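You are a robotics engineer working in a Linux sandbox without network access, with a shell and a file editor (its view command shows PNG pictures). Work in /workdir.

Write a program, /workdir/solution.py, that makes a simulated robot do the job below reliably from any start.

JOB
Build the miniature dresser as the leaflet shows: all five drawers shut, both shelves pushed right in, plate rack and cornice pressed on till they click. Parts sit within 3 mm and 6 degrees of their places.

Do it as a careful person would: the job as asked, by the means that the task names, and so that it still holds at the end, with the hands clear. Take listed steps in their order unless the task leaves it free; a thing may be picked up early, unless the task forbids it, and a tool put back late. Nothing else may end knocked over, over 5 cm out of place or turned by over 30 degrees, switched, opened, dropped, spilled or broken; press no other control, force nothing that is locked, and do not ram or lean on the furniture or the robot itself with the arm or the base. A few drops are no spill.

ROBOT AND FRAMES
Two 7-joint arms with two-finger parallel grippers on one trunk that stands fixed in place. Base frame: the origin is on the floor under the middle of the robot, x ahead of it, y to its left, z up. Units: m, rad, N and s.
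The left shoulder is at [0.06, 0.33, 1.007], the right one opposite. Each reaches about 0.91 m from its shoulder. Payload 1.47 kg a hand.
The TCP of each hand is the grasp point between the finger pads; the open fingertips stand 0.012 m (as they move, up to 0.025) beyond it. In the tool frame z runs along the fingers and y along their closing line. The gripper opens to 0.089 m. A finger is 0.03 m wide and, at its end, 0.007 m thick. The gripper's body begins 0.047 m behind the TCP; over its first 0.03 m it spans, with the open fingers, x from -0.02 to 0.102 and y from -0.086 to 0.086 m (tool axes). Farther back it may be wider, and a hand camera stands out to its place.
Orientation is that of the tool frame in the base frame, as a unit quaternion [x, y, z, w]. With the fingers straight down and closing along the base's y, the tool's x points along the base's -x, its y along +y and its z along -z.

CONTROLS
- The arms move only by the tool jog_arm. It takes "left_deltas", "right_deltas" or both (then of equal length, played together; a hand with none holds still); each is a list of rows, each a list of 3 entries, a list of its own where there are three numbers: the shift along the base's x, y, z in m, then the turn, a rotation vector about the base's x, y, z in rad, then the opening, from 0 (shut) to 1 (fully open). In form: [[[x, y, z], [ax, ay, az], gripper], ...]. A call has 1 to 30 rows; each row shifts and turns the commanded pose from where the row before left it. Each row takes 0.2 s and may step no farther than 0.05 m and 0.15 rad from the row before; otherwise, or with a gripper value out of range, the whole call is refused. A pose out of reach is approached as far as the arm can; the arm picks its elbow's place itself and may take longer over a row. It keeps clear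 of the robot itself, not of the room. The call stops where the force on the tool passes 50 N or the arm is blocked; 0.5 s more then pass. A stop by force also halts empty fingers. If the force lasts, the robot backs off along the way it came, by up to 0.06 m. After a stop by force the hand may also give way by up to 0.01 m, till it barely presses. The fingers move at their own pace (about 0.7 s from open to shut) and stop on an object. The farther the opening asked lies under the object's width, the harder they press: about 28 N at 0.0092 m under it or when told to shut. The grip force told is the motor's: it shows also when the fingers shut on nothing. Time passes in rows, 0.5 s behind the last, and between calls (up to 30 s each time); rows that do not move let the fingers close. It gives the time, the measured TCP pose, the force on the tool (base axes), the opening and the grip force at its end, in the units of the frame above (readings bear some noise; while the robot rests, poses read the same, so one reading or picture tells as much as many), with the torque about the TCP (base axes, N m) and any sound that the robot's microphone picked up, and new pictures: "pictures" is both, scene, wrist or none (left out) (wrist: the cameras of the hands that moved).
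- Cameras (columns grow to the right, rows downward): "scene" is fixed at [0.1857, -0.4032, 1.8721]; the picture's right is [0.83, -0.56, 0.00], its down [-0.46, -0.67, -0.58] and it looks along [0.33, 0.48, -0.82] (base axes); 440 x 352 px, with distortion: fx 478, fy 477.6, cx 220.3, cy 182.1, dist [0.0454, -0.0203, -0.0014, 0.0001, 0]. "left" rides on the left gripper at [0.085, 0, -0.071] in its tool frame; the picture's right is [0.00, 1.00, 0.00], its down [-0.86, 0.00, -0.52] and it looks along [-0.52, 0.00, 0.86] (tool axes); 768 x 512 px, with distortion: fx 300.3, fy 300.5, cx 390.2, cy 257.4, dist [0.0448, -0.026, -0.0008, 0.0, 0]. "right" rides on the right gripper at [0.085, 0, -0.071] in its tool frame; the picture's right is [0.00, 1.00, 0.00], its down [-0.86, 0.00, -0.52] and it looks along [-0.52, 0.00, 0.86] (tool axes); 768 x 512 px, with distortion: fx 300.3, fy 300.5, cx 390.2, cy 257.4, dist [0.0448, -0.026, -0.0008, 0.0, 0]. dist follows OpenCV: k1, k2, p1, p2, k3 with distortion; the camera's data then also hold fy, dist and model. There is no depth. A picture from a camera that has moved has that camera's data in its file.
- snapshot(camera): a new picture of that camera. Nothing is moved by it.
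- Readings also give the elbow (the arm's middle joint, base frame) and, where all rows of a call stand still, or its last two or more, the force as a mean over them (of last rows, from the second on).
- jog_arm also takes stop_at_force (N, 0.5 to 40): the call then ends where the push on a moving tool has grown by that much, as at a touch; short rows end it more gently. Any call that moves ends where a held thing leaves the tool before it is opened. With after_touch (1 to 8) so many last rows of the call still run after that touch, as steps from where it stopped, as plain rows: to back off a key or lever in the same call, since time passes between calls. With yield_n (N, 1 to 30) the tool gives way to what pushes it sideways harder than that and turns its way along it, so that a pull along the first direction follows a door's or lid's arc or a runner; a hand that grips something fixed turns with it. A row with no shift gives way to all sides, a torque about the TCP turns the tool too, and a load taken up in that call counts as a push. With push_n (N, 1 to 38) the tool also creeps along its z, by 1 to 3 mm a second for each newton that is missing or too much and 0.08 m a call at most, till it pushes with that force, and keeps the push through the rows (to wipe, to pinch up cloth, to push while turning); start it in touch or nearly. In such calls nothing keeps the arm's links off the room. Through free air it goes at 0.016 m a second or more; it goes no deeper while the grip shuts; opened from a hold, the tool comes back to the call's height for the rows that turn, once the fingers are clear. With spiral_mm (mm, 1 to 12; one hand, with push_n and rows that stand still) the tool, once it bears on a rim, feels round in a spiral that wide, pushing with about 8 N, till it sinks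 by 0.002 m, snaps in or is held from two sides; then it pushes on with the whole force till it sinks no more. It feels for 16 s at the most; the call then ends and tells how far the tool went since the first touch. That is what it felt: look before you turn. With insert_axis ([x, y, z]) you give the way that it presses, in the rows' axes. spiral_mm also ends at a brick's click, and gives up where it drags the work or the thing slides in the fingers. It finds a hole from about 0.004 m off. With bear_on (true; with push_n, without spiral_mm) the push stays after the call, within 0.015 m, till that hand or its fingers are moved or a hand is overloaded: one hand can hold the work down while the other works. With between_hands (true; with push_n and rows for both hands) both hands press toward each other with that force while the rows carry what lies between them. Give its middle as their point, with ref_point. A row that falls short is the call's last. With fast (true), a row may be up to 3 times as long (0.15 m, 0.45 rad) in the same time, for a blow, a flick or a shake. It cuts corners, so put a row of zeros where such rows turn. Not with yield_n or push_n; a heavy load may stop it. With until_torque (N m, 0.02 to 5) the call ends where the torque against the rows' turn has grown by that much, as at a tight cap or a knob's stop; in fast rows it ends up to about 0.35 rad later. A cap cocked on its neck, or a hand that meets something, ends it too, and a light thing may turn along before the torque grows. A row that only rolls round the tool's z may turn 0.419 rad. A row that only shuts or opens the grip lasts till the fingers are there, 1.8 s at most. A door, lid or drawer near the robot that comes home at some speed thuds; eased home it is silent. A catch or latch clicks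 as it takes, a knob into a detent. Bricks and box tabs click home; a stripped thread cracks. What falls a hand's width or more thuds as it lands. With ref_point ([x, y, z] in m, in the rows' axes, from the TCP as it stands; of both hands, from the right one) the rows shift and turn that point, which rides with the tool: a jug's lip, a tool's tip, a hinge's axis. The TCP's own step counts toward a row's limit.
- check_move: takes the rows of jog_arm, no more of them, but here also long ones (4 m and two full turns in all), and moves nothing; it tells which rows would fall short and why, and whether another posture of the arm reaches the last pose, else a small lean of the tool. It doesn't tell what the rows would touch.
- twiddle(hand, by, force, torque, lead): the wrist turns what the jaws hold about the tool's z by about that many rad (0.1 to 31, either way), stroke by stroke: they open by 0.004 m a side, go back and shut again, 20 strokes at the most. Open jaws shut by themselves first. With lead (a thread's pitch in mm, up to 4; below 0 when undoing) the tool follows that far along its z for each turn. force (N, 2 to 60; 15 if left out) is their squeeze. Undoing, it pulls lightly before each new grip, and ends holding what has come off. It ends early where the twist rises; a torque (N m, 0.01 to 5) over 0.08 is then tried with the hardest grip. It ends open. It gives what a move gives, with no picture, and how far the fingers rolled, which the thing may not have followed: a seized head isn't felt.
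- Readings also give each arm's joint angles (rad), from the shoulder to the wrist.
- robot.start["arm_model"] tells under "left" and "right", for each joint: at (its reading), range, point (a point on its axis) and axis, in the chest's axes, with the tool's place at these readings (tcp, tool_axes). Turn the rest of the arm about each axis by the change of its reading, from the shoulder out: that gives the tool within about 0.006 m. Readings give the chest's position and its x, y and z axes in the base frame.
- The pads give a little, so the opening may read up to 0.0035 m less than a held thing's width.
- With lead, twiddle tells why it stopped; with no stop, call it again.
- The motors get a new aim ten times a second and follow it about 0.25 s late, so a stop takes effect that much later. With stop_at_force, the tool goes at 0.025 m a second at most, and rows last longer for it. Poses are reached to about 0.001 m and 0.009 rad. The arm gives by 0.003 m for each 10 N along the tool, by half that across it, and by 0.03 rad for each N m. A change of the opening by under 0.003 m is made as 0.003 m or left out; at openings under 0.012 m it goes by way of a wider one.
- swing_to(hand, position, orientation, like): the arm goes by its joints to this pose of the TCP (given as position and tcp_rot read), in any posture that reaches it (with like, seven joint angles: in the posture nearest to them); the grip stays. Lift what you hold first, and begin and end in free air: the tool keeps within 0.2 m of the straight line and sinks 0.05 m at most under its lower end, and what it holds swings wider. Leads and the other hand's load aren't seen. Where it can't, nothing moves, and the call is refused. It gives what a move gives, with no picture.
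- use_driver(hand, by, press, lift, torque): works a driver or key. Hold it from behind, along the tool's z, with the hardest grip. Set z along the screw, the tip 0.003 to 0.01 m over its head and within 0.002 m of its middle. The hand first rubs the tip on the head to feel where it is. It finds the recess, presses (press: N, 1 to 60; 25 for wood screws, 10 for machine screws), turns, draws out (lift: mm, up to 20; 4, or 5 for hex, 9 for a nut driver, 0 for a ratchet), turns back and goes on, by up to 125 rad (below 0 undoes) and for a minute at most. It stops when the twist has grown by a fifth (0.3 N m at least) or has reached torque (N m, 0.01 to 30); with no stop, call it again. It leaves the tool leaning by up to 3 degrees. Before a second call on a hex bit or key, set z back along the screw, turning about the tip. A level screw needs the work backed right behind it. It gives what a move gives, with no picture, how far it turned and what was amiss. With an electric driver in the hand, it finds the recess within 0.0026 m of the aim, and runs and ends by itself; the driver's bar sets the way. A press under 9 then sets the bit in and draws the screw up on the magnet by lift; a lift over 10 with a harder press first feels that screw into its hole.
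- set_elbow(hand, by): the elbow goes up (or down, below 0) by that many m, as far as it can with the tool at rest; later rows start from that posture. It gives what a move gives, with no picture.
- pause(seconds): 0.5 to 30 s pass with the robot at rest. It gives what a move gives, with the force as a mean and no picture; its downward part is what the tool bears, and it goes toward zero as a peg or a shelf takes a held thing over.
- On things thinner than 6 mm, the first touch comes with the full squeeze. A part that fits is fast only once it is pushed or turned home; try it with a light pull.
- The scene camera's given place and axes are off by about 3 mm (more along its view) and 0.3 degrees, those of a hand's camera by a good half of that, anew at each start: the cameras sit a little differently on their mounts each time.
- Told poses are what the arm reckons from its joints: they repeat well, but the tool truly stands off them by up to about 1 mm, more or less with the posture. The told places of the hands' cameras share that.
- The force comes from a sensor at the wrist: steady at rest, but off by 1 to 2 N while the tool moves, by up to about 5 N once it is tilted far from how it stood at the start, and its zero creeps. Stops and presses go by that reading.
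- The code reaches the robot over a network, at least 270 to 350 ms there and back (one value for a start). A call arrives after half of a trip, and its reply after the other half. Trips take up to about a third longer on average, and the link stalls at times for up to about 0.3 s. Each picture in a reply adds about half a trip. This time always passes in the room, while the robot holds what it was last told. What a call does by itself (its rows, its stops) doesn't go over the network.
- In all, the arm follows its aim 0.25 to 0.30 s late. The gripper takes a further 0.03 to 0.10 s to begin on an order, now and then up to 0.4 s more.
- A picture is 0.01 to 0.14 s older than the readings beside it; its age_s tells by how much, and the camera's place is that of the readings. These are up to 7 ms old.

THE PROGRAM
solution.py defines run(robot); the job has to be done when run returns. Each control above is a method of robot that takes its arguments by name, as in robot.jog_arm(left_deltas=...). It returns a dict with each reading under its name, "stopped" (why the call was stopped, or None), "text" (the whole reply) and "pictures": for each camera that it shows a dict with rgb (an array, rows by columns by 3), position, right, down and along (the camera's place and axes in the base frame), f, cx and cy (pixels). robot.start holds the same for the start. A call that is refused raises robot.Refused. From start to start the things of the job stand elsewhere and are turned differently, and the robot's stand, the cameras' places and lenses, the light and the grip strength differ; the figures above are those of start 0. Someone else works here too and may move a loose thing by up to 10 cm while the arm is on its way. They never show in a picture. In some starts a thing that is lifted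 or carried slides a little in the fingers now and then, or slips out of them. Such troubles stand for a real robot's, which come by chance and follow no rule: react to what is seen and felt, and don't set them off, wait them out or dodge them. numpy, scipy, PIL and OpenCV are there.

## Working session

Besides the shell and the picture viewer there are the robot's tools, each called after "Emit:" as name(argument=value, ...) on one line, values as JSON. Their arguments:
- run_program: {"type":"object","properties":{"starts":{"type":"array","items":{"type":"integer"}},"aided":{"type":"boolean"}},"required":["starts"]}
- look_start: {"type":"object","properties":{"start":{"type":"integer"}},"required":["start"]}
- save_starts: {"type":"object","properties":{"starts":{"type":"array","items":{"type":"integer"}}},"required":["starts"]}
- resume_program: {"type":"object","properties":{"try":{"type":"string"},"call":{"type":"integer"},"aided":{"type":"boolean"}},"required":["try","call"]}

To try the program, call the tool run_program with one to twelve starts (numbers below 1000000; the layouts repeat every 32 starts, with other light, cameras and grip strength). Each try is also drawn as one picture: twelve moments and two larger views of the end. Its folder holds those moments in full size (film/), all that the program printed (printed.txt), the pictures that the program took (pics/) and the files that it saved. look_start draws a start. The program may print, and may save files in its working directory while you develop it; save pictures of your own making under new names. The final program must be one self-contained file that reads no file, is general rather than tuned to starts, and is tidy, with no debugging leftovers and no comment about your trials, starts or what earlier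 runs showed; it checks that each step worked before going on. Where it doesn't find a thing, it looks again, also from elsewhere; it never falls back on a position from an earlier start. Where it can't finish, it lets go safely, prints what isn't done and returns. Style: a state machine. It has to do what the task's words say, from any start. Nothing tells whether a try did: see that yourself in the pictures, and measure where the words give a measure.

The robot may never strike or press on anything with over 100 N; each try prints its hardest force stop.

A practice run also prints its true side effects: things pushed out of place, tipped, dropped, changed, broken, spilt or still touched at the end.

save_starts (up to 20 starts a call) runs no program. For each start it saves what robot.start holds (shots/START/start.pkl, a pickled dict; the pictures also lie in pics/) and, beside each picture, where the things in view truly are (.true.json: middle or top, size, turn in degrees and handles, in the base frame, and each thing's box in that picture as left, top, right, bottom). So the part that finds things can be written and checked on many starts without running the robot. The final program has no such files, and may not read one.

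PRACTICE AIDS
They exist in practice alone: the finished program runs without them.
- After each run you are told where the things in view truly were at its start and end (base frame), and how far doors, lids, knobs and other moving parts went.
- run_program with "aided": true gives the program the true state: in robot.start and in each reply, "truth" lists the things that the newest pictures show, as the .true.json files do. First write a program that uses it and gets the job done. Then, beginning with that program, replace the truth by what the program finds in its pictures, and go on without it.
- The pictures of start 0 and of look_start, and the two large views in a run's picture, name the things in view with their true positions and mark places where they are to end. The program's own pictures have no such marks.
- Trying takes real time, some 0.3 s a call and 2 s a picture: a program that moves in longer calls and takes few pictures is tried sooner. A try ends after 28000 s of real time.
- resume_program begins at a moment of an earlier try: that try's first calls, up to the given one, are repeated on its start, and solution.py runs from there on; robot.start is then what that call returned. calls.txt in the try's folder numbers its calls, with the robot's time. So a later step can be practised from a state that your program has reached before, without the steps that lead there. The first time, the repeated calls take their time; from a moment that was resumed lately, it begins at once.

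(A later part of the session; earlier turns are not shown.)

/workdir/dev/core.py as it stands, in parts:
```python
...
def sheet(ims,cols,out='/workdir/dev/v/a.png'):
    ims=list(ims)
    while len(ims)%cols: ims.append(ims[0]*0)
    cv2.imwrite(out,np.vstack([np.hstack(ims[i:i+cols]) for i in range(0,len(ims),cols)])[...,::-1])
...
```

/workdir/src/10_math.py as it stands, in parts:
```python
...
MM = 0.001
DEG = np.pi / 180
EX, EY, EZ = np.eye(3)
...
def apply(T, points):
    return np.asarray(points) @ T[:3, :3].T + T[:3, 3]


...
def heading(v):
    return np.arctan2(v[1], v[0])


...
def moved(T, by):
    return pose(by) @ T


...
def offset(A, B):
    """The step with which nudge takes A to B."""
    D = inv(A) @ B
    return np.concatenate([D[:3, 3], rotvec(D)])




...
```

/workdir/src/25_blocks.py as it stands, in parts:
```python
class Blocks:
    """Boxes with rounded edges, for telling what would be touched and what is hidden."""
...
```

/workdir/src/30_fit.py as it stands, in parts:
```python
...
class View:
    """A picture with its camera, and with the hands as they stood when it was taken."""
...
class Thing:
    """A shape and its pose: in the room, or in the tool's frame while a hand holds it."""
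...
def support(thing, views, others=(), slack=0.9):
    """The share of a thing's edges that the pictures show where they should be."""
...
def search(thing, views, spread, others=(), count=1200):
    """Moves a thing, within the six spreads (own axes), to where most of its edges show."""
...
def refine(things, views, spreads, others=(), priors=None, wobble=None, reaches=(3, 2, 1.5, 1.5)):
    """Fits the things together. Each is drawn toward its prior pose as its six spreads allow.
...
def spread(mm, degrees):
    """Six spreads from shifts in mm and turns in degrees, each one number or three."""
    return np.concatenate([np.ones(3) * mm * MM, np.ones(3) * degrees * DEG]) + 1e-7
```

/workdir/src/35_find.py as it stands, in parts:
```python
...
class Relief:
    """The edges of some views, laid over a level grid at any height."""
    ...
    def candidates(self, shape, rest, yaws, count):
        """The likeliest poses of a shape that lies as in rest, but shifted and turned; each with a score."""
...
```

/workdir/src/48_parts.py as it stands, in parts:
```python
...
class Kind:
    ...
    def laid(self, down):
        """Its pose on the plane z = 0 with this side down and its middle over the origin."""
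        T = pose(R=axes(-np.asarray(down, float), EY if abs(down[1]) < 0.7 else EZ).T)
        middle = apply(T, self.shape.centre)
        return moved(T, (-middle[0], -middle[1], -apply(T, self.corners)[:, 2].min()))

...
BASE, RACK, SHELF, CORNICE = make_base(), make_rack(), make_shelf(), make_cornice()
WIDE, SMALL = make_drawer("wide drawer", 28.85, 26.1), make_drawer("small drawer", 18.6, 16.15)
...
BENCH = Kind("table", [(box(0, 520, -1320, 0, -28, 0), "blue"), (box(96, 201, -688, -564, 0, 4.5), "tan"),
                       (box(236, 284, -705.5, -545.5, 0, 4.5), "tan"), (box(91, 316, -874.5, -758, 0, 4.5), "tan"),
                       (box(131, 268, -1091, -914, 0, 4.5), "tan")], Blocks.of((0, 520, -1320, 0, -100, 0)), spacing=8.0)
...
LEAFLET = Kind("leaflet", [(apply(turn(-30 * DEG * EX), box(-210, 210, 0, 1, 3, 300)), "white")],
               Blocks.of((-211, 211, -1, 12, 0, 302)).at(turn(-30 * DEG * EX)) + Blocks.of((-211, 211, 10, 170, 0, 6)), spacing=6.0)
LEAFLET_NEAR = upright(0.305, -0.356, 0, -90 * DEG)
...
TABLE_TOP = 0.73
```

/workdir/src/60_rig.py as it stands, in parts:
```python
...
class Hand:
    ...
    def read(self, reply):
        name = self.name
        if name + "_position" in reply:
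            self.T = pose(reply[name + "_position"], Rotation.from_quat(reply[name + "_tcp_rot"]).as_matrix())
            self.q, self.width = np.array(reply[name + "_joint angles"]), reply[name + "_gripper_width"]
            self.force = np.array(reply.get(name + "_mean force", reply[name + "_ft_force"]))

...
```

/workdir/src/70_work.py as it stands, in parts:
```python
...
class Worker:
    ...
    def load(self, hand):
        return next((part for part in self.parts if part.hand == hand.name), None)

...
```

Emit:
run_program(starts=[1,4,5,11,13,23,28,30,31,3], aided=true)

```text
start 1: the program ran to its end; ended at 50 s after 18 calls; force stops 0; side effects: none; picture: runs/011_start1/film.png
truly, at the start (base frame, m): dresser base middle [0.571, -0.049, 0.765], turned 175.0 degrees; small dresser drawer middle [0.656, 0.344, 0.738], turned -143.0 degrees; small dresser drawer middle [0.649, 0.223, 0.738], turned 142.0 degrees; small dresser drawer middle [0.708, 0.071, 0.738], turned 110.0 degrees; wide dresser drawer middle [0.55, 0.236, 0.743], turned 159.0 degrees; wide dresser drawer middle [0.569, 0.141, 0.743], turned 114.0 degrees; dresser shelf middle [0.601, -0.165, 0.748], turned -90.0 degrees; dresser shelf middle [0.659, -0.165, 0.748], turned -90.0 degrees; plate rack middle [0.729, -0.092, 0.748], turned -76.0 degrees; dresser cornice middle [0.568, 0.051, 0.739], turned -174.0 degrees; eared end slat middle [0.626, -0.319, 0.744], turned -90.0 degrees; door lever middle [0.339, 0.522, 1.021], turned to -0.0 degrees (shut 0.0, open 40.0); eared end slat middle [0.626, -0.355, 0.744], turned -90.0 degrees; eared end slat middle [0.626, -0.391, 0.744], turned -90.0 degrees
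truly, at the end (base frame, m): dresser base middle [0.571, -0.049, 0.765], turned 175.0 degrees; small dresser drawer middle [0.656, 0.344, 0.738], turned -143.0 degrees; small dresser drawer middle [0.649, 0.223, 0.738], turned 142.0 degrees; small dresser drawer middle [0.708, 0.071, 0.738], turned 110.0 degrees; wide dresser drawer middle [0.55, 0.236, 0.743], turned 159.0 degrees; wide dresser drawer middle [0.569, 0.141, 0.743], turned 114.0 degrees; dresser shelf middle [0.601, -0.165, 0.748], turned -90.0 degrees; dresser shelf middle [0.659, -0.165, 0.748], turned -90.0 degrees; plate rack middle [0.729, -0.092, 0.748], turned -76.0 degrees; dresser cornice middle [0.568, 0.051, 0.739], turned -174.0 degrees; eared end slat middle [0.74, -0.319, 0.744], turned -90.0 degrees; eared end slat middle [0.626, -0.319, 0.744], turned -90.0 degrees; eared end slat middle [0.74, -0.355, 0.744], turned -90.0 degrees; eared end slat middle [0.626, -0.355, 0.744], turned -90.0 degrees; eared end slat middle [0.74, -0.391, 0.744], turned -90.0 degrees; eared end slat middle [0.626, -0.391, 0.744], turned -90.0 degrees
truly, parts that move: door lever turns from 0 (shut) to 40 (open) degrees: -0 at the start, -0 to -0 on the way, -0 at the end; door turns from 0 (shut) to 100 (open) degrees: 0 at the start, 0 to 0 on the way, 0 at the end
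l True 6.1; l True 16.2; l True 9.9; l True 13.3; r True 18.1; r True 4.0; r True 11.6;

start 4: the program ran to its end; ended at 50 s after 18 calls; force stops 0; side effects: none; picture: runs/011_start4/film.png
truly, at the start (base frame, m): dresser base middle [0.591, 0.026, 0.765], turned 10.0 degrees; small dresser drawer middle [0.683, 0.349, 0.738], turned 70.0 degrees; small dresser drawer middle [0.604, 0.139, 0.738], turned 122.0 degrees; small dresser drawer middle [0.694, 0.221, 0.738], turned 14.0 degrees; wide dresser drawer middle [0.559, 0.317, 0.743], turned 32.0 degrees; wide dresser drawer middle [0.598, 0.22, 0.743], turned -105.0 degrees; dresser shelf middle [0.601, -0.165, 0.748], turned -90.0 degrees; dresser shelf middle [0.659, -0.165, 0.748], turned -90.0 degrees; plate rack middle [0.754, -0.166, 0.764], turned -45.0 degrees; dresser cornice middle [0.52, -0.161, 0.739], turned 109.0 degrees; door lever middle [0.339, 0.522, 1.021], turned to -0.0 degrees (shut 0.0, open 40.0); eared end slat middle [0.626, -0.319, 0.744], turned -90.0 degrees; eared end slat middle [0.626, -0.355, 0.744], turned -90.0 degrees; eared end slat middle [0.626, -0.391, 0.744], turned -90.0 degrees
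truly, at the end (base frame, m): dresser base middle [0.591, 0.026, 0.765], turned 10.0 degrees; small dresser drawer middle [0.683, 0.349, 0.738], turned 70.0 degrees; small dresser drawer middle [0.604, 0.139, 0.738], turned 122.0 degrees; small dresser drawer middle [0.694, 0.221, 0.738], turned 14.0 degrees; wide dresser drawer middle [0.559, 0.317, 0.743], turned 32.0 degrees; wide dresser drawer middle [0.598, 0.22, 0.743], turned -105.0 degrees; dresser shelf middle [0.601, -0.165, 0.748], turned -90.0 degrees; dresser shelf middle [0.659, -0.165, 0.748], turned -90.0 degrees; plate rack middle [0.754, -0.166, 0.764], turned -45.0 degrees; dresser cornice middle [0.52, -0.161, 0.739], turned 109.0 degrees; eared end slat middle [0.74, -0.319, 0.744], turned -90.0 degrees; eared end slat middle [0.74, -0.355, 0.744], turned -90.0 degrees; eared end slat middle [0.626, -0.319, 0.744], turned -90.0 degrees; eared end slat middle [0.626, -0.355, 0.744], turned -90.0 degrees; eared end slat middle [0.74, -0.391, 0.744], turned -90.0 degrees; eared end slat middle [0.626, -0.391, 0.744], turned -90.0 degrees
truly, parts that move: door lever turns from 0 (shut) to 40 (open) degrees: -0 at the start, -0 to -0 on the way, -0 at the end; door turns from 0 (shut) to 100 (open) degrees: 0 at the start, 0 to 0 on the way, 0 at the end
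l True 6.2; l True 13.2; l True 10.5; l True 11.7; r True 15.1; r True 5.3; r True 11.0;

start 5: the program ran to its end; ended at 54 s after 17 calls; force stops 0; side effects: none; picture: runs/011_start5/film.png
truly, at the start (base frame, m): dresser base middle [0.583, 0.04, 0.765], turned 158.0 degrees; small dresser drawer middle [0.672, 0.383, 0.738], turned -108.0 degrees; small dresser drawer middle [0.67, 0.291, 0.738], turned -29.0 degrees; small dresser drawer middle [0.677, 0.215, 0.738], turned -67.0 degrees; wide dresser drawer middle [0.553, 0.341, 0.743], turned 50.0 degrees; wide dresser drawer middle [0.589, 0.164, 0.743], turned -76.0 degrees; dresser shelf middle [0.598, -0.115, 0.748], turned -90.0 degrees; dresser shelf middle [0.659, -0.115, 0.748], turned -90.0 degrees; plate rack middle [0.729, -0.173, 0.747], turned 92.0 degrees; dresser cornice middle [0.533, -0.122, 0.739], turned -99.0 degrees; door lever middle [0.339, 0.572, 1.021], turned to -0.0 degrees (shut 0.0, open 40.0); eared end slat middle [0.626, -0.269, 0.744], turned -90.0 degrees; eared end slat middle [0.626, -0.305, 0.744], turned -90.0 degrees; eared end slat middle [0.626, -0.341, 0.744], turned -90.0 degrees; eared end slat middle [0.74, -0.269, 0.744], turned -90.0 degrees; eared end slat middle [0.74, -0.305, 0.744], turned -90.0 degrees
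truly, at the end (base frame, m): dresser base middle [0.583, 0.04, 0.765], turned 158.0 degrees; small dresser drawer middle [0.672, 0.383, 0.738], turned -108.0 degrees; small dresser drawer middle [0.67, 0.291, 0.738], turned -29.0 degrees; small dresser drawer middle [0.677, 0.215, 0.738], turned -67.0 degrees; wide dresser drawer middle [0.553, 0.341, 0.743], turned 50.0 degrees; wide dresser drawer middle [0.589, 0.164, 0.743], turned -76.0 degrees; dresser shelf middle [0.598, -0.115, 0.748], turned -90.0 degrees; dresser shelf middle [0.659, -0.115, 0.748], turned -90.0 degrees; plate rack middle [0.729, -0.173, 0.747], turned 92.0 degrees; dresser cornice middle [0.533, -0.122, 0.739], turned -99.0 degrees; eared end slat middle [0.74, -0.269, 0.744], turned -90.0 degrees; eared end slat middle [0.74, -0.305, 0.744], turned -90.0 degrees; eared end slat middle [0.626, -0.269, 0.744], turned -90.0 degrees; eared end slat middle [0.626, -0.305, 0.744], turned -90.0 degrees; eared end slat middle [0.74, -0.341, 0.744], turned -90.0 degrees; eared end slat middle [0.626, -0.341, 0.744], turned -90.0 degrees
truly, parts that move: door lever turns from 0 (shut) to 40 (open) degrees: -0 at the start, -0 to -0 on the way, -0 at the end
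l True 6.4; l True 14.1; l True 9.5; l True 11.1; r True 18.4; r True 12.4; r True 11.3;

start 11: the program ran to its end; ended at 54 s after 16 calls; force stops 0; side effects: none; picture: runs/011_start11/film.png
truly, at the start (base frame, m): dresser base middle [0.758, 0.485, 0.765], turned -167.0 degrees; small dresser drawer middle [0.648, 0.353, 0.738], turned -90.0 degrees; small dresser drawer middle [0.718, 0.318, 0.738], turned -40.0 degrees; small dresser drawer middle [0.57, 0.22, 0.738], turned 93.0 degrees; wide dresser drawer middle [0.568, 0.309, 0.743], turned -27.0 degrees; wide dresser drawer middle [0.654, 0.104, 0.743], turned 107.0 degrees; dresser shelf middle [0.601, -0.065, 0.748], turned -90.0 degrees; dresser shelf middle [0.644, -0.063, 0.748], turned -89.0 degrees; plate rack middle [0.829, -0.066, 0.747], turned 36.0 degrees; dresser cornice middle [0.529, -0.146, 0.739], turned -89.0 degrees; door lever middle [0.339, 0.622, 1.021], turned to -0.0 degrees (shut 0.0, open 40.0); door middle [0.05, 0.622, 0.999], turned to 0.0 degrees (shut 0.0, open 100.0); eared end slat middle [0.626, -0.219, 0.744], turned -90.0 degrees
truly, at the end (base frame, m): dresser base middle [0.758, 0.485, 0.765], turned -167.0 degrees; small dresser drawer middle [0.648, 0.353, 0.738], turned -90.0 degrees; small dresser drawer middle [0.718, 0.318, 0.738], turned -40.0 degrees; small dresser drawer middle [0.57, 0.22, 0.738], turned 93.0 degrees; wide dresser drawer middle [0.568, 0.309, 0.743], turned -27.0 degrees; wide dresser drawer middle [0.654, 0.104, 0.743], turned 107.0 degrees; dresser shelf middle [0.601, -0.065, 0.748], turned -90.0 degrees; dresser shelf middle [0.644, -0.063, 0.748], turned -89.0 degrees; plate rack middle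 [0.829, -0.066, 0.747], turned 36.0 degrees; dresser cornice middle [0.529, -0.146, 0.739], turned -89.0 degrees; eared end slat middle [0.74, -0.219, 0.744], turned -90.0 degrees; eared end slat middle [0.626, -0.219, 0.744], turned -90.0 degrees; eared end slat middle [0.74, -0.255, 0.744], turned -90.0 degrees; eared end slat middle [0.626, -0.255, 0.744], turned -90.0 degrees; eared end slat middle [0.74, -0.291, 0.744], turned -90.0 degrees; eared end slat middle [0.626, -0.291, 0.744], turned -90.0 degrees
truly, parts that move: door lever turns from 0 (shut) to 40 (open) degrees: -0 at the start, -0 to -0 on the way, -0 at the end; door turns from 0 (shut) to 100 (open) degrees: 0 at the start, 0 to 0 on the way, 0 at the end
l True 12.5; l True 12.3; l True 10.4; l True 12.6; r True 18.3; r True 12.1; r True 11.9;

start 13: the program ran to its end; ended at 53 s after 16 calls; force stops 0; side effects: none; picture: runs/011_start13/film.png
truly, at the start (base frame, m): dresser base middle [0.664, -0.011, 0.765], turned -72.0 degrees; small dresser drawer middle [0.77, 0.392, 0.738], turned -86.0 degrees; small dresser drawer middle [0.749, 0.223, 0.738], turned 179.0 degrees; small dresser drawer middle [0.684, 0.166, 0.738], turned 11.0 degrees; wide dresser drawer middle [0.616, 0.263, 0.743], turned 157.0 degrees; wide dresser drawer middle [0.618, 0.126, 0.743], turned -93.0 degrees; dresser shelf middle [0.659, -0.167, 0.748], turned -92.0 degrees; dresser shelf middle [0.709, -0.165, 0.748], turned -90.0 degrees; plate rack middle [0.78, 0.039, 0.744], turned -91.0 degrees; dresser cornice middle [0.573, -0.03, 0.739], turned 85.0 degrees; door lever middle [0.389, 0.522, 1.021], turned to -0.0 degrees (shut 0.0, open 40.0); door middle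 [0.1, 0.522, 0.999], turned to 0.0 degrees (shut 0.0, open 100.0)
truly, at the end (base frame, m): dresser base middle [0.664, -0.011, 0.765], turned -72.0 degrees; small dresser drawer middle [0.77, 0.392, 0.738], turned -86.0 degrees; small dresser drawer middle [0.749, 0.223, 0.738], turned 179.0 degrees; small dresser drawer middle [0.684, 0.166, 0.738], turned 11.0 degrees; wide dresser drawer middle [0.616, 0.263, 0.743], turned 157.0 degrees; wide dresser drawer middle [0.618, 0.126, 0.743], turned -93.0 degrees; dresser shelf middle [0.659, -0.167, 0.748], turned -92.0 degrees; dresser shelf middle [0.709, -0.165, 0.748], turned -90.0 degrees; plate rack middle [0.78, 0.039, 0.744], turned -91.0 degrees; dresser cornice middle [0.573, -0.03, 0.739], turned 85.0 degrees; eared end slat middle [0.79, -0.319, 0.744], turned -90.0 degrees; eared end slat middle [0.79, -0.355, 0.744], turned -90.0 degrees; eared end slat middle [0.676, -0.319, 0.744], turned -90.0 degrees; eared end slat middle [0.676, -0.355, 0.744], turned -90.0 degrees; eared end slat middle [0.79, -0.391, 0.744], turned -90.0 degrees; eared end slat middle [0.676, -0.391, 0.744], turned -90.0 degrees
truly, parts that move: door lever turns from 0 (shut) to 40 (open) degrees: -0 at the start, -0 to -0 on the way, -0 at the end; door turns from 0 (shut) to 100 (open) degrees: 0 at the start, 0 to 0 on the way, 0 at the end
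l True 7.7; l True 12.5; l True 9.7; l True 15.8; r True 17.3; r True 10.3; r True 10.8;

start 23: the program ran to its end; ended at 53 s after 16 calls; force stops 0; side effects: none; picture: runs/011_start23/film.png
truly, at the start (base frame, m): dresser base middle [0.7, -0.012, 0.765], turned -93.0 degrees; small dresser drawer middle [0.58, 0.277, 0.738], turned 31.0 degrees; small dresser drawer middle [0.69, 0.24, 0.738], turned -97.0 degrees; small dresser drawer middle [0.629, 0.07, 0.738], turned -92.0 degrees; wide dresser drawer middle [0.545, 0.197, 0.743], turned 104.0 degrees; wide dresser drawer middle [0.549, 0.092, 0.743], turned -166.0 degrees; dresser shelf middle [0.596, -0.165, 0.748], turned -97.0 degrees; dresser shelf middle [0.659, -0.165, 0.748], turned -90.0 degrees; plate rack middle [0.712, -0.248, 0.749], turned -147.0 degrees; dresser cornice middle [0.552, 0.004, 0.739], turned 174.0 degrees
truly, at the end (base frame, m): dresser base middle [0.7, -0.012, 0.765], turned -93.0 degrees; small dresser drawer middle [0.58, 0.277, 0.738], turned 31.0 degrees; small dresser drawer middle [0.69, 0.24, 0.738], turned -97.0 degrees; small dresser drawer middle [0.629, 0.07, 0.738], turned -92.0 degrees; wide dresser drawer middle [0.545, 0.197, 0.743], turned 104.0 degrees; wide dresser drawer middle [0.549, 0.092, 0.743], turned -166.0 degrees; dresser shelf middle [0.596, -0.165, 0.748], turned -97.0 degrees; dresser shelf middle [0.659, -0.165, 0.748], turned -90.0 degrees; plate rack middle [0.712, -0.248, 0.749], turned -147.0 degrees; dresser cornice middle [0.552, 0.004, 0.739], turned 174.0 degrees; eared end slat middle [0.74, -0.319, 0.744], turned -90.0 degrees; eared end slat middle [0.74, -0.355, 0.744], turned -90.0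 degrees; eared end slat middle [0.626, -0.319, 0.744], turned -90.0 degrees; eared end slat middle [0.626, -0.355, 0.744], turned -90.0 degrees; eared end slat middle [0.74, -0.391, 0.744], turned -90.0 degrees; eared end slat middle [0.626, -0.391, 0.744], turned -90.0 degrees
truly, parts that move: door turns from 0 (shut) to 100 (open) degrees: 0 at the start, 0 to 0 on the way, 0 at the end
l True 5.8; l True 11.5; l True 11.9; l True 11.4; r True 22.8; r True 12.4; r True 13.4;

start 28: the program ran to its end; ended at 53 s after 15 calls; force stops 0; side effects: none; picture: runs/011_start28/film.png
truly, at the start (base frame, m): dresser base middle [0.669, -0.003, 0.765], turned -178.0 degrees; small dresser drawer middle [0.702, 0.304, 0.738], turned -94.0 degrees; small dresser drawer middle [0.722, 0.229, 0.738], turned -85.0 degrees; small dresser drawer middle [0.617, 0.177, 0.738], turned 22.0 degrees; wide dresser drawer middle [0.597, 0.266, 0.743], turned 37.0 degrees; wide dresser drawer middle [0.55, 0.051, 0.743], turned -119.0 degrees; dresser shelf middle [0.588, -0.163, 0.748], turned -88.0 degrees; dresser shelf middle [0.654, -0.168, 0.748], turned -90.0 degrees; plate rack middle [0.808, -0.222, 0.747], turned -80.0 degrees; dresser cornice middle [0.53, -0.14, 0.739], turned -95.0 degrees; door lever middle [0.339, 0.522, 1.021], turned to -0.0 degrees (shut 0.0, open 40.0); eared end slat middle [0.626, -0.319, 0.744], turned -90.0 degrees; eared end slat middle [0.626, -0.355, 0.744], turned -90.0 degrees; eared end slat middle [0.626, -0.391, 0.744], turned -90.0 degrees
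truly, at the end (base frame, m): dresser base middle [0.669, -0.003, 0.765], turned -178.0 degrees; small dresser drawer middle [0.702, 0.304, 0.738], turned -94.0 degrees; small dresser drawer middle [0.722, 0.229, 0.738], turned -85.0 degrees; small dresser drawer middle [0.617, 0.177, 0.738], turned 22.0 degrees; wide dresser drawer middle [0.597, 0.266, 0.743], turned 37.0 degrees; wide dresser drawer middle [0.55, 0.051, 0.743], turned -119.0 degrees; dresser shelf middle [0.588, -0.163, 0.748], turned -88.0 degrees; dresser shelf middle [0.654, -0.168, 0.748], turned -90.0 degrees; plate rack middle [0.808, -0.222, 0.747], turned -80.0 degrees; dresser cornice middle [0.53, -0.14, 0.739], turned -95.0 degrees; eared end slat middle [0.74, -0.319, 0.744], turned -90.0 degrees; eared end slat middle [0.74, -0.355, 0.744], turned -90.0 degrees; eared end slat middle [0.626, -0.319, 0.744], turned -90.0 degrees; eared end slat middle [0.626, -0.355, 0.744], turned -90.0 degrees; eared end slat middle [0.74, -0.391, 0.744], turned -90.0 degrees; eared end slat middle [0.626, -0.391, 0.744], turned -90.0 degrees
truly, parts that move: door lever turns from 0 (shut) to 40 (open) degrees: -0 at the start, -0 to -0 on the way, -0 at the end; door turns from 0 (shut) to 100 (open) degrees: 0 at the start, 0 to 0 on the way, 0 at the end
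l True 7.1; l True 11.9; l True 10.0; l True 9.7; r True 17.2; r True 9.6; r True 9.4;

start 30: the program ran to its end; ended at 52 s after 16 calls; force stops 0; side effects: none; picture: runs/011_start30/film.png
truly, at the start (base frame, m): dresser base middle [0.629, -0.004, 0.765], turned 61.0 degrees; small dresser drawer middle [0.696, 0.329, 0.738], turned -13.0 degrees; small dresser drawer middle [0.712, 0.211, 0.738], turned -77.0 degrees; small dresser drawer middle [0.705, 0.139, 0.738], turned 174.0 degrees; wide dresser drawer middle [0.566, 0.266, 0.743], turned 168.0 degrees; wide dresser drawer middle [0.563, 0.163, 0.743], turned -77.0 degrees; dresser shelf middle [0.594, -0.165, 0.748], turned -94.0 degrees; dresser shelf middle [0.659, -0.165, 0.748], turned -90.0 degrees; plate rack middle [0.737, -0.009, 0.781], turned -101.0 degrees; dresser cornice middle [0.524, -0.152, 0.739], turned -93.0 degrees; door lever middle [0.339, 0.522, 1.021], turned to -0.0 degrees (shut 0.0, open 40.0); eared end slat middle [0.626, -0.319, 0.744], turned -90.0 degrees; eared end slat middle [0.626, -0.355, 0.744], turned -90.0 degrees; eared end slat middle [0.626, -0.391, 0.744], turned -90.0 degrees; eared end slat middle [0.74, -0.319, 0.744], turned -90.0 degrees
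truly, at the end (base frame, m): dresser base middle [0.629, -0.004, 0.765], turned 61.0 degrees; small dresser drawer middle [0.696, 0.329, 0.738], turned -13.0 degrees; small dresser drawer middle [0.712, 0.211, 0.738], turned -77.0 degrees; small dresser drawer middle [0.705, 0.139, 0.738], turned 174.0 degrees; wide dresser drawer middle [0.566, 0.266, 0.743], turned 168.0 degrees; wide dresser drawer middle [0.563, 0.163, 0.743], turned -77.0 degrees; dresser shelf middle [0.594, -0.165, 0.748], turned -94.0 degrees; dresser shelf middle [0.659, -0.165, 0.748], turned -90.0 degrees; plate rack middle [0.737, -0.009, 0.781], turned -101.0 degrees; dresser cornice middle [0.524, -0.152, 0.739], turned -93.0 degrees; eared end slat middle [0.74, -0.319, 0.744], turned -90.0 degrees; eared end slat middle [0.74, -0.355, 0.744], turned -90.0 degrees; eared end slat middle [0.626, -0.319, 0.744], turned -90.0 degrees; eared end slat middle [0.626, -0.355, 0.744], turned -90.0 degrees; eared end slat middle [0.74, -0.391, 0.744], turned -90.0 degrees; eared end slat middle [0.626, -0.391, 0.744], turned -90.0 degrees
truly, parts that move: door lever turns from 0 (shut) to 40 (open) degrees: -0 at the start, -0 to -0 on the way, -0 at the end; door turns from 0 (shut) to 100 (open) degrees: 0 at the start, 0 to 0 on the way, 0 at the end
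l True 5.9; l True 15.2; l True 10.1; l True 11.2; r True 21.8; r True 12.9; r True 11.0;

start 31: the program ran to its end; ended at 52 s after 16 calls; force stops 0; side effects: none; picture: runs/011_start31/film.png
truly, at the start (base frame, m): dresser base middle [0.659, -0.004, 0.765], turned -74.0 degrees; small dresser drawer middle [0.731, 0.359, 0.738], turned 53.0 degrees; small dresser drawer middle [0.728, 0.28, 0.738], turned 179.0 degrees; small dresser drawer middle [0.725, 0.149, 0.738], turned 71.0 degrees; wide dresser drawer middle [0.645, 0.295, 0.743], turned -85.0 degrees; wide dresser drawer middle [0.642, 0.17, 0.743], turned 86.0 degrees; dresser shelf middle [0.651, -0.165, 0.748], turned -90.0 degrees; dresser shelf middle [0.709, -0.165, 0.748], turned -90.0 degrees; plate rack middle [0.865, -0.232, 0.747], turned -108.0 degrees; dresser cornice middle [0.577, -0.24, 0.739], turned -77.0 degrees; door lever middle [0.389, 0.522, 1.021], turned to -0.0 degrees (shut 0.0, open 40.0); eared end slat middle [0.676, -0.319, 0.744], turned -90.0 degrees; eared end slat middle [0.676, -0.355, 0.744], turned -90.0 degrees
truly, at the end (base frame, m): dresser base middle [0.659, -0.004, 0.765], turned -74.0 degrees; small dresser drawer middle [0.731, 0.359, 0.738], turned 53.0 degrees; small dresser drawer middle [0.728, 0.28, 0.738], turned 179.0 degrees; small dresser drawer middle [0.725, 0.149, 0.738], turned 71.0 degrees; wide dresser drawer middle [0.645, 0.295, 0.743], turned -85.0 degrees; wide dresser drawer middle [0.642, 0.17, 0.743], turned 86.0 degrees; dresser shelf middle [0.651, -0.165, 0.748], turned -90.0 degrees; dresser shelf middle [0.709, -0.165, 0.748], turned -90.0 degrees; plate rack middle [0.865, -0.232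, 0.747], turned -108.0 degrees; dresser cornice middle [0.577, -0.24, 0.739], turned -77.0 degrees; eared end slat middle [0.79, -0.319, 0.744], turned -90.0 degrees; eared end slat middle [0.79, -0.355, 0.744], turned -90.0 degrees; eared end slat middle [0.676, -0.319, 0.744], turned -90.0 degrees; eared end slat middle [0.676, -0.355, 0.744], turned -90.0 degrees; eared end slat middle [0.79, -0.391, 0.744], turned -90.0 degrees; eared end slat middle [0.676, -0.391, 0.744], turned -90.0 degrees
truly, parts that move: door lever turns from 0 (shut) to 40 (open) degrees: -0 at the start, -0 to -0 on the way, -0 at the end; door turns from 0 (shut) to 100 (open) degrees: 0 at the start, 0 to 0 on the way, 0 at the end
l True 6.3; l True 13.7; l True 12.5; l True 12.7; r True 22.1; r True 11.9; r True 11.3;

start 3: the program ran to its end; ended at 53 s after 16 calls; force stops 0; side effects: none; picture: runs/011_start3/film.png
truly, at the start (base frame, m): dresser base middle [0.686, 0.096, 0.765], turned 136.0 degrees; small dresser drawer middle [0.776, 0.375, 0.738], turned -119.0 degrees; small dresser drawer middle [0.673, 0.351, 0.738], turned -35.0 degrees; small dresser drawer middle [0.648, 0.215, 0.738], turned -84.0 degrees; wide dresser drawer middle [0.649, 0.457, 0.743], turned 178.0 degrees; wide dresser drawer middle [0.594, 0.296, 0.743], turned -67.0 degrees; dresser shelf middle [0.655, -0.065, 0.748], turned -87.0 degrees; dresser shelf middle [0.709, -0.065, 0.748], turned -90.0 degrees; plate rack middle [0.79, -0.065, 0.787], turned -90.0 degrees; dresser cornice middle [0.593, -0.064, 0.739], turned -98.0 degrees; door lever middle [0.389, 0.622, 1.021], turned to -0.0 degrees (shut 0.0, open 40.0); eared end slat middle [0.676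, -0.219, 0.744], turned -90.0 degrees; eared end slat middle [0.676, -0.255, 0.744], turned -90.0 degrees; eared end slat middle [0.676, -0.291, 0.744], turned -90.0 degrees; door middle [0.1, 0.622, 0.999], turned to 0.0 degrees (shut 0.0, open 100.0)
truly, at the end (base frame, m): dresser base middle [0.686, 0.096, 0.765], turned 136.0 degrees; small dresser drawer middle [0.776, 0.375, 0.738], turned -119.0 degrees; small dresser drawer middle [0.673, 0.351, 0.738], turned -35.0 degrees; small dresser drawer middle [0.648, 0.215, 0.738], turned -84.0 degrees; wide dresser drawer middle [0.649, 0.457, 0.743], turned 178.0 degrees; wide dresser drawer middle [0.594, 0.296, 0.743], turned -67.0 degrees; dresser shelf middle [0.655, -0.065, 0.748], turned -87.0 degrees; dresser shelf middle [0.709, -0.065, 0.748], turned -90.0 degrees; plate rack middle [0.79, -0.065, 0.787], turned -90.0 degrees; dresser cornice middle [0.593, -0.064, 0.739], turned -98.0 degrees; eared end slat middle [0.676, -0.219, 0.744], turned -90.0 degrees; eared end slat middle [0.676, -0.255, 0.744], turned -90.0 degrees; eared end slat middle [0.79, -0.219, 0.744], turned -90.0 degrees; eared end slat middle [0.676, -0.291, 0.744], turned -90.0 degrees; eared end slat middle [0.79, -0.255, 0.744], turned -90.0 degrees; eared end slat middle [0.79, -0.291, 0.744], turned -90.0 degrees
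truly, parts that move: door lever turns from 0 (shut) to 40 (open) degrees: -0 at the start, -0 to -0 on the way, -0 at the end; door turns from 0 (shut) to 100 (open) degrees: 0 at the start, 0 to 0 on the way, 0 at the end
l True 11.4; l True 14.1; l True 11.2; l True 11.2; r True 15.0; r True 9.7; r True 9.7;
```

```bash
ls /workdir/runs
```

```text
002_start1
004_start0
005_start19
006_start0
007_start0
008_start0
009_start0
010_start1
010_start4
011_start1
011_start11
011_start13
011_start23
011_start28
011_start3
011_start30
011_start31
011_start4
011_start5
```

```bash
cd /workdir; cat > dev/sv.py <<'E'
exec(open('/workdir/dev/core.py').read())
def load_survey(n,run='011'):
    d=pickle.load(open(f'/workdir/runs/{run}_start{n}/survey.pkl','rb'))
    views=[View(v['pic'],v['camera'],v['tools'],Blocks(v['screens'])) for v in d['views']]
    T={}
    for tr in d['truth']:
        for t in tr: T[(t['name'],tuple(t['centre']))]=t
    return views,list(T.values()),d['bench']
if __name__=='__main__':
    ims=[]
    for a in sys.argv[1:]:
        n,ks=a.split(':'); views,_,_=load_survey(n)
        for k in ks: ims.append(cv2.resize(np.clip(views[int(k)].image,0,255).astype(np.uint8)[::-1,::-1],None,fx=0.66,fy=0.66,interpolation=cv2.INTER_AREA))
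    sheet(ims,3)
E
python3 dev/sv.py 1:0123456 4:56
```

```text
(no output)
```

View /workdir/dev/v/a.png

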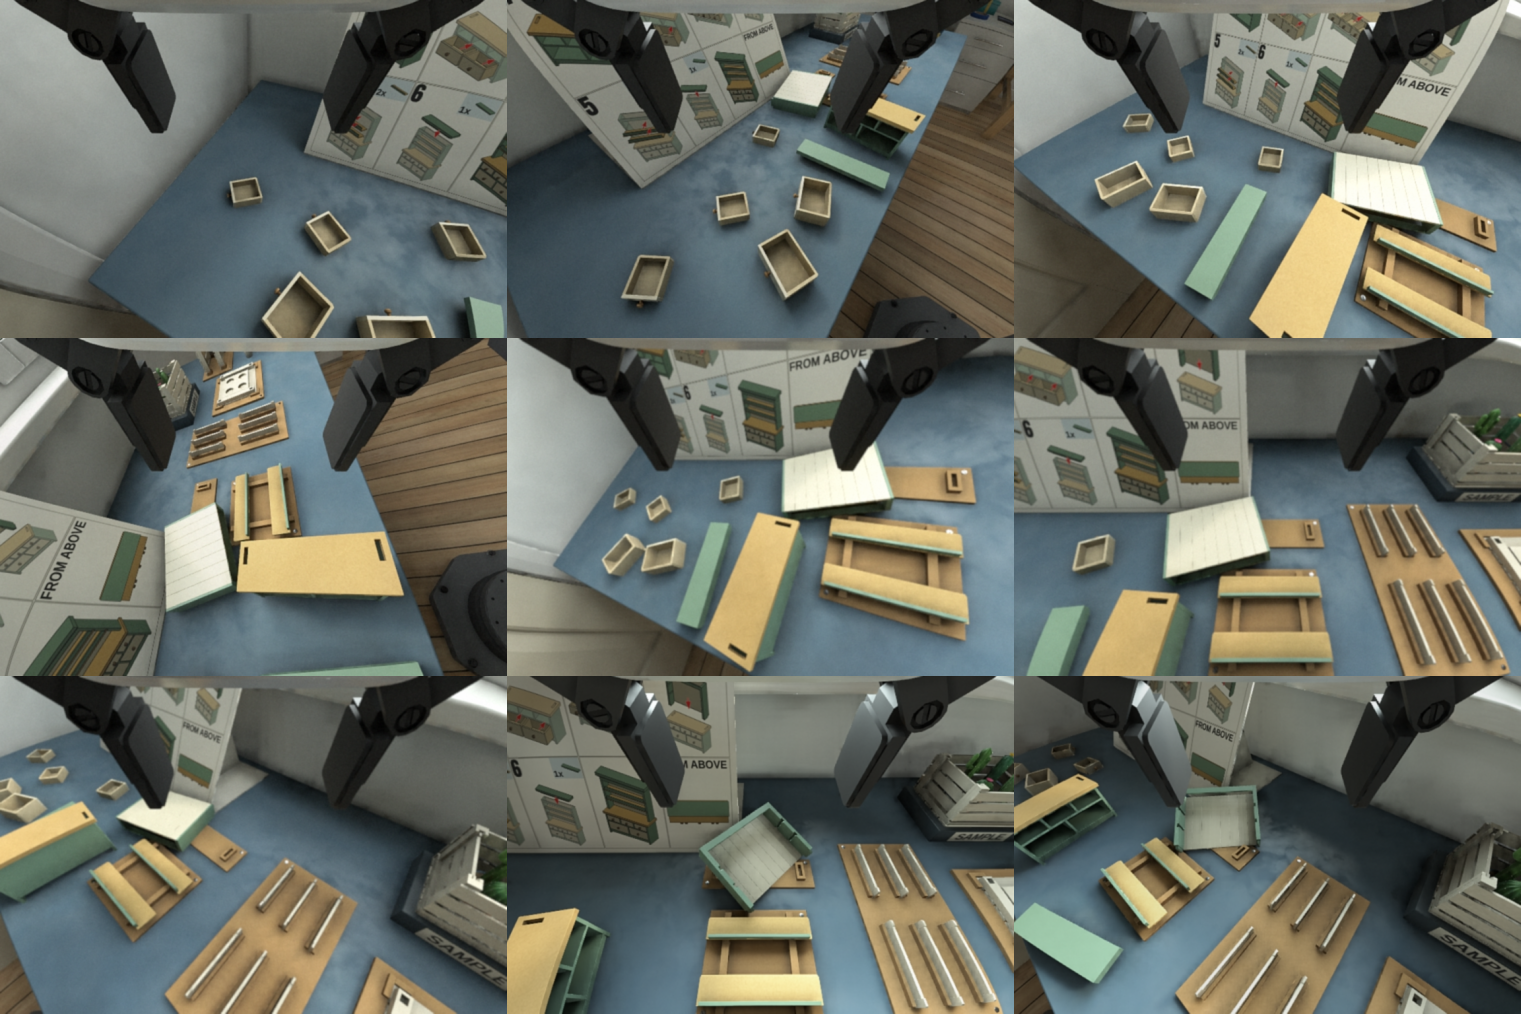

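```bash
cd /workdir; cat > dev/t_find.py <<'E'
exec(open('/workdir/dev/sv.py').read().split("if __name__")[0])
KN={'dresser base':BASE,'wide dresser drawer':WIDE,'small dresser drawer':SMALL,'plate rack':RACK,'dresser shelf':SHELF,'dresser cornice':CORNICE}
for k in KN.values(): print(k.name,[ (r[2,:3].round(2).tolist()) for r in k.rests])
def lying(thing,mm,deg):
    R=np.abs(thing.T[:3,:3].T); return spread(R@(np.ones(3)*mm),R@(np.ones(3)*deg))
for n in sys.argv[1:]:
    views,truth,bT=load_survey(n); t=time.time()
    b=Thing(BENCH.shape,bT); refine([b],views,[spread((5,5,1),(0,0,0.4))],wobble=0.001,reaches=(8,5,3,2))
    lf=Thing(LEAFLET.shape,b.T@LEAFLET_NEAR); search(lf,views,spread((45,35,0),(0,0,7)),count=6000); refine([lf],views,[spread((5,5,0),(0,0,1))],wobble=0.001)
    print('start',n,b.T[:3,3].round(4),round(heading(b.T[:,0])/DEG,2),round(support(b,views,[lf]),2),'leaf',(offset(b.T@LEAFLET_NEAR,lf.T)*1000)[[0,1,5]].round(),round(support(lf,views),2),'%.1fs'%(time.time()-t))
    rel=Relief(views,apply(b.T,(0,-0.92,0)),apply(b.T,(0.48,0,0)),0.09)
    for k,rests in [(BASE,[(-EZ,0)]),(WIDE,[(-EZ,0)]),(SMALL,[(-EZ,0)]),(CORNICE,[(-EZ,0)]),(SHELF,[(-EZ,13)]),(RACK,[(-EZ,6),(-EZ,0),(-EY,0),(-EY,4),(EY,4)])]:
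        t=time.time(); C=[]
        for down,h in rests: C+=[(s,T,down,h) for s,T in rel.candidates(k.shape,moved(k.laid(down),EZ*(TABLE_TOP+h*MM)),np.arange(0,360,3 if k.shape.half[0]>.04 else 6)*DEG,6)]
        C.sort(key=lambda c:-c[0]); tt=[np.array(x['centre']) for x in truth if KN.get(x['name']) is k]
        print('  %-12s'%k.name,' '.join('%.2f%s'%(s,'*' if min(np.linalg.norm(apply(T,k.shape.centre)-c) for c in tt)<0.01 else ' ') for s,T,d,h in C[:9]),'%.1fs'%(time.time()-t))
E
python3 dev/t_find.py 1 4 5 11 13 23 28 30 31 3
```

```text
base [[0.0, -1.0, 0.03], [0.0, 1.0, 0.05], [0.0, 0.0, -1.0], [0.0, 0.0, 1.0], [1.0, 0.0, 0.06], [-1.0, 0.0, 0.06]]
wide drawer [[0.0, 0.0, 1.0], [0.0, 0.0, -1.0], [0.0, -1.0, 0.0], [-1.0, 0.0, 0.0], [1.0, 0.0, 0.0], [0.0, 0.87, -0.49]]
small drawer [[0.0, 0.0, 1.0], [0.0, 0.0, -1.0], [-1.0, 0.0, 0.0], [1.0, 0.0, 0.0], [0.0, -1.0, 0.0]]
plate rack [[0.0, -1.0, 0.0], [0.0, 1.0, 0.0], [0.0, 0.0, -1.0]]
shelf [[0.0, 0.0, 1.0], [0.0, -0.35, -0.94], [0.0, 1.0, 0.0]]
cornice [[0.0, 0.0, -1.0], [0.0, 0.0, 1.0], [0.0, -1.0, 0.0], [0.0, 0.72, 0.69]]
start 1 [0.4797 0.461  0.7305] 0.07 0.41 leaf [24.  2. -3.] 0.53 0.7s
  base         0.61* 0.41  0.37  0.36  0.36  0.36  0.5s
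  wide drawer  0.68* 0.60* 0.41  0.41  0.41  0.38  0.4s
  small drawer 0.73* 0.68* 0.68* 0.48  0.46  0.42  0.4s
  cornice      0.67* 0.61  0.51  0.50  0.50  0.50  0.7s
  shelf        0.74* 0.69* 0.58  0.58  0.50  0.50  0.7s
  plate rack   0.70* 0.63* 0.51* 0.47  0.46  0.46  0.46  0.43  0.41  3.6s
start 4 [0.4798 0.4608 0.7296] 0.05 0.42 leaf [30. -9.  1.] 0.64 0.6s
  base         0.64* 0.39  0.36  0.35  0.33  0.33  0.5s
  wide drawer  0.67* 0.66* 0.45  0.43  0.41  0.40  0.4s
  small drawer 0.72* 0.72* 0.65* 0.51  0.48  0.45  0.3s
  cornice      0.65* 0.57  0.57  0.56  0.52  0.51  0.4s
  shelf        0.80* 0.80* 0.68  0.60  0.60  0.59  0.5s
  plate rack   0.51  0.48  0.45  0.44  0.44  0.43  0.43  0.43  0.43  2.5s
start 5 [0.4802 0.5099 0.7308] 0.08 0.33 leaf [ -27.  -35. -140.] 0.43 0.4s
  base         0.62* 0.41  0.35  0.34  0.33  0.32  0.5s
  wide drawer  0.64* 0.57* 0.42  0.40  0.39  0.39  0.4s
  small drawer 0.66* 0.66* 0.63* 0.49  0.46  0.46  0.3s
  cornice      0.70* 0.54  0.52  0.52  0.51  0.48  0.5s
  shelf        0.75* 0.74* 0.57  0.57  0.56  0.55  0.4s
  plate rack   0.61* 0.60* 0.56  0.54  0.53  0.52  0.47  0.46  0.45* 2.5s
start 11 [0.481  0.5606 0.7311] 0.1 0.35 leaf [ 21. -10.  20.] 0.73 0.5s
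  base         0.52* 0.36  0.33  0.31  0.31  0.30  0.7s
  wide drawer  0.72* 0.60* 0.43  0.41  0.41  0.38  0.5s
  small drawer 0.73* 0.73* 0.68* 0.56  0.52  0.48  0.5s
  cornice      0.68* 0.55  0.54  0.54  0.53  0.51  0.6s
  shelf        0.75* 0.68* 0.67  0.59  0.57  0.56  0.6s
  plate rack   0.49* 0.46  0.46  0.46  0.45  0.45  0.43  0.42* 0.41  3.6s
start 13 [0.5309 0.4607 0.7301] 0.0 0.41 leaf [ 39.  -4. -18.] 0.52 0.6s
  base         0.77* 0.37  0.36  0.36  0.36  0.36  0.7s
  wide drawer  0.74* 0.71* 0.47  0.45  0.44  0.43  0.5s
  small drawer 0.77* 0.76* 0.68* 0.52  0.51  0.49  0.4s
  cornice      0.76* 0.65  0.63  0.60  0.59  0.55  0.7s
  shelf        0.82* 0.82* 0.72  0.69  0.62  0.58  0.6s
  plate rack   0.77* 0.60* 0.54* 0.50  0.46  0.45  0.44  0.44  0.42  3.5s
start 23 [0.4804 0.46   0.7305] 0.08 0.31 leaf [-10.  -3.  57.] 0.64 0.4s
  base         0.74* 0.36  0.34  0.34  0.33  0.32  0.6s
  wide drawer  0.72* 0.69* 0.39  0.39  0.38  0.38  0.5s
  small drawer 0.75* 0.73* 0.69* 0.55  0.42  0.42  0.4s
  cornice      0.71* 0.50  0.50  0.50  0.48  0.47  0.5s
  shelf        0.71* 0.70* 0.58  0.57  0.52  0.52  0.6s
  plate rack   0.68* 0.53* 0.49  0.48  0.48  0.48  0.48  0.47  0.46  2.5s
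start 28 [0.4821 0.4612 0.7302] -0.11 0.37 leaf [ 17.  -8. -12.] 0.73 0.3s
  base         0.65* 0.38  0.37  0.36  0.35  0.35  0.6s
  wide drawer  0.74* 0.61* 0.46  0.44  0.42  0.41  0.4s
  small drawer 0.74* 0.65* 0.61* 0.51  0.50  0.45  0.4s
  cornice      0.71* 0.64  0.59  0.54  0.53  0.53  0.5s
  shelf        0.81* 0.69* 0.64  0.59  0.58  0.58  0.5s
  plate rack   0.67* 0.66* 0.66* 0.52  0.52  0.52  0.52  0.52* 0.52  3.0s
start 30 [0.4816 0.4597 0.73  ] 0.04 0.37 leaf [22. -0. 11.] 0.58 0.5s
  base         0.68* 0.37  0.37  0.32  0.32  0.32  0.8s
  wide drawer  0.75* 0.72* 0.42  0.42  0.41  0.39  0.5s
  small drawer 0.71* 0.69* 0.62* 0.52  0.48  0.46  0.5s
  cornice      0.75* 0.57  0.54  0.53  0.50  0.50  0.6s
  shelf        0.76* 0.69* 0.62  0.60  0.54  0.52  0.6s
  plate rack   0.84* 0.67* 0.55  0.51  0.46  0.41  0.41  0.41  0.40  3.5s
start 31 [0.5318 0.4605 0.7304] -0.02 0.31 leaf [22.  0.  4.] 0.68 0.5s
  base         0.67* 0.36  0.35  0.34  0.33  0.33  0.7s
  wide drawer  0.65* 0.63* 0.39  0.37  0.37  0.37  0.5s
  small drawer 0.73* 0.69* 0.65* 0.49  0.49  0.42  0.4s
  cornice      0.53  0.50  0.49  0.49* 0.49  0.48  0.5s
  shelf        0.76* 0.71* 0.59  0.56  0.52  0.50  0.6s
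  plate rack   0.60* 0.56* 0.46  0.45  0.45  0.44  0.44  0.44  0.43  3.4s
start 3 [0.5325 0.5609 0.7306] -0.16 0.46 leaf [ 8. -1.  4.] 0.63 0.5s
  base         0.71* 0.34  0.34  0.33  0.33  0.33  0.8s
  wide drawer  0.77* 0.65* 0.48  0.42  0.41  0.41  0.6s
  small drawer 0.77* 0.71* 0.68* 0.54  0.50  0.50  0.5s
  cornice      0.68* 0.60  0.58  0.57  0.55  0.54  0.6s
  shelf        0.76* 0.75* 0.62  0.56  0.55  0.54  0.7s
  plate rack   0.78* 0.75* 0.55  0.54  0.54  0.53  0.53  0.52  0.52  3.8s
```

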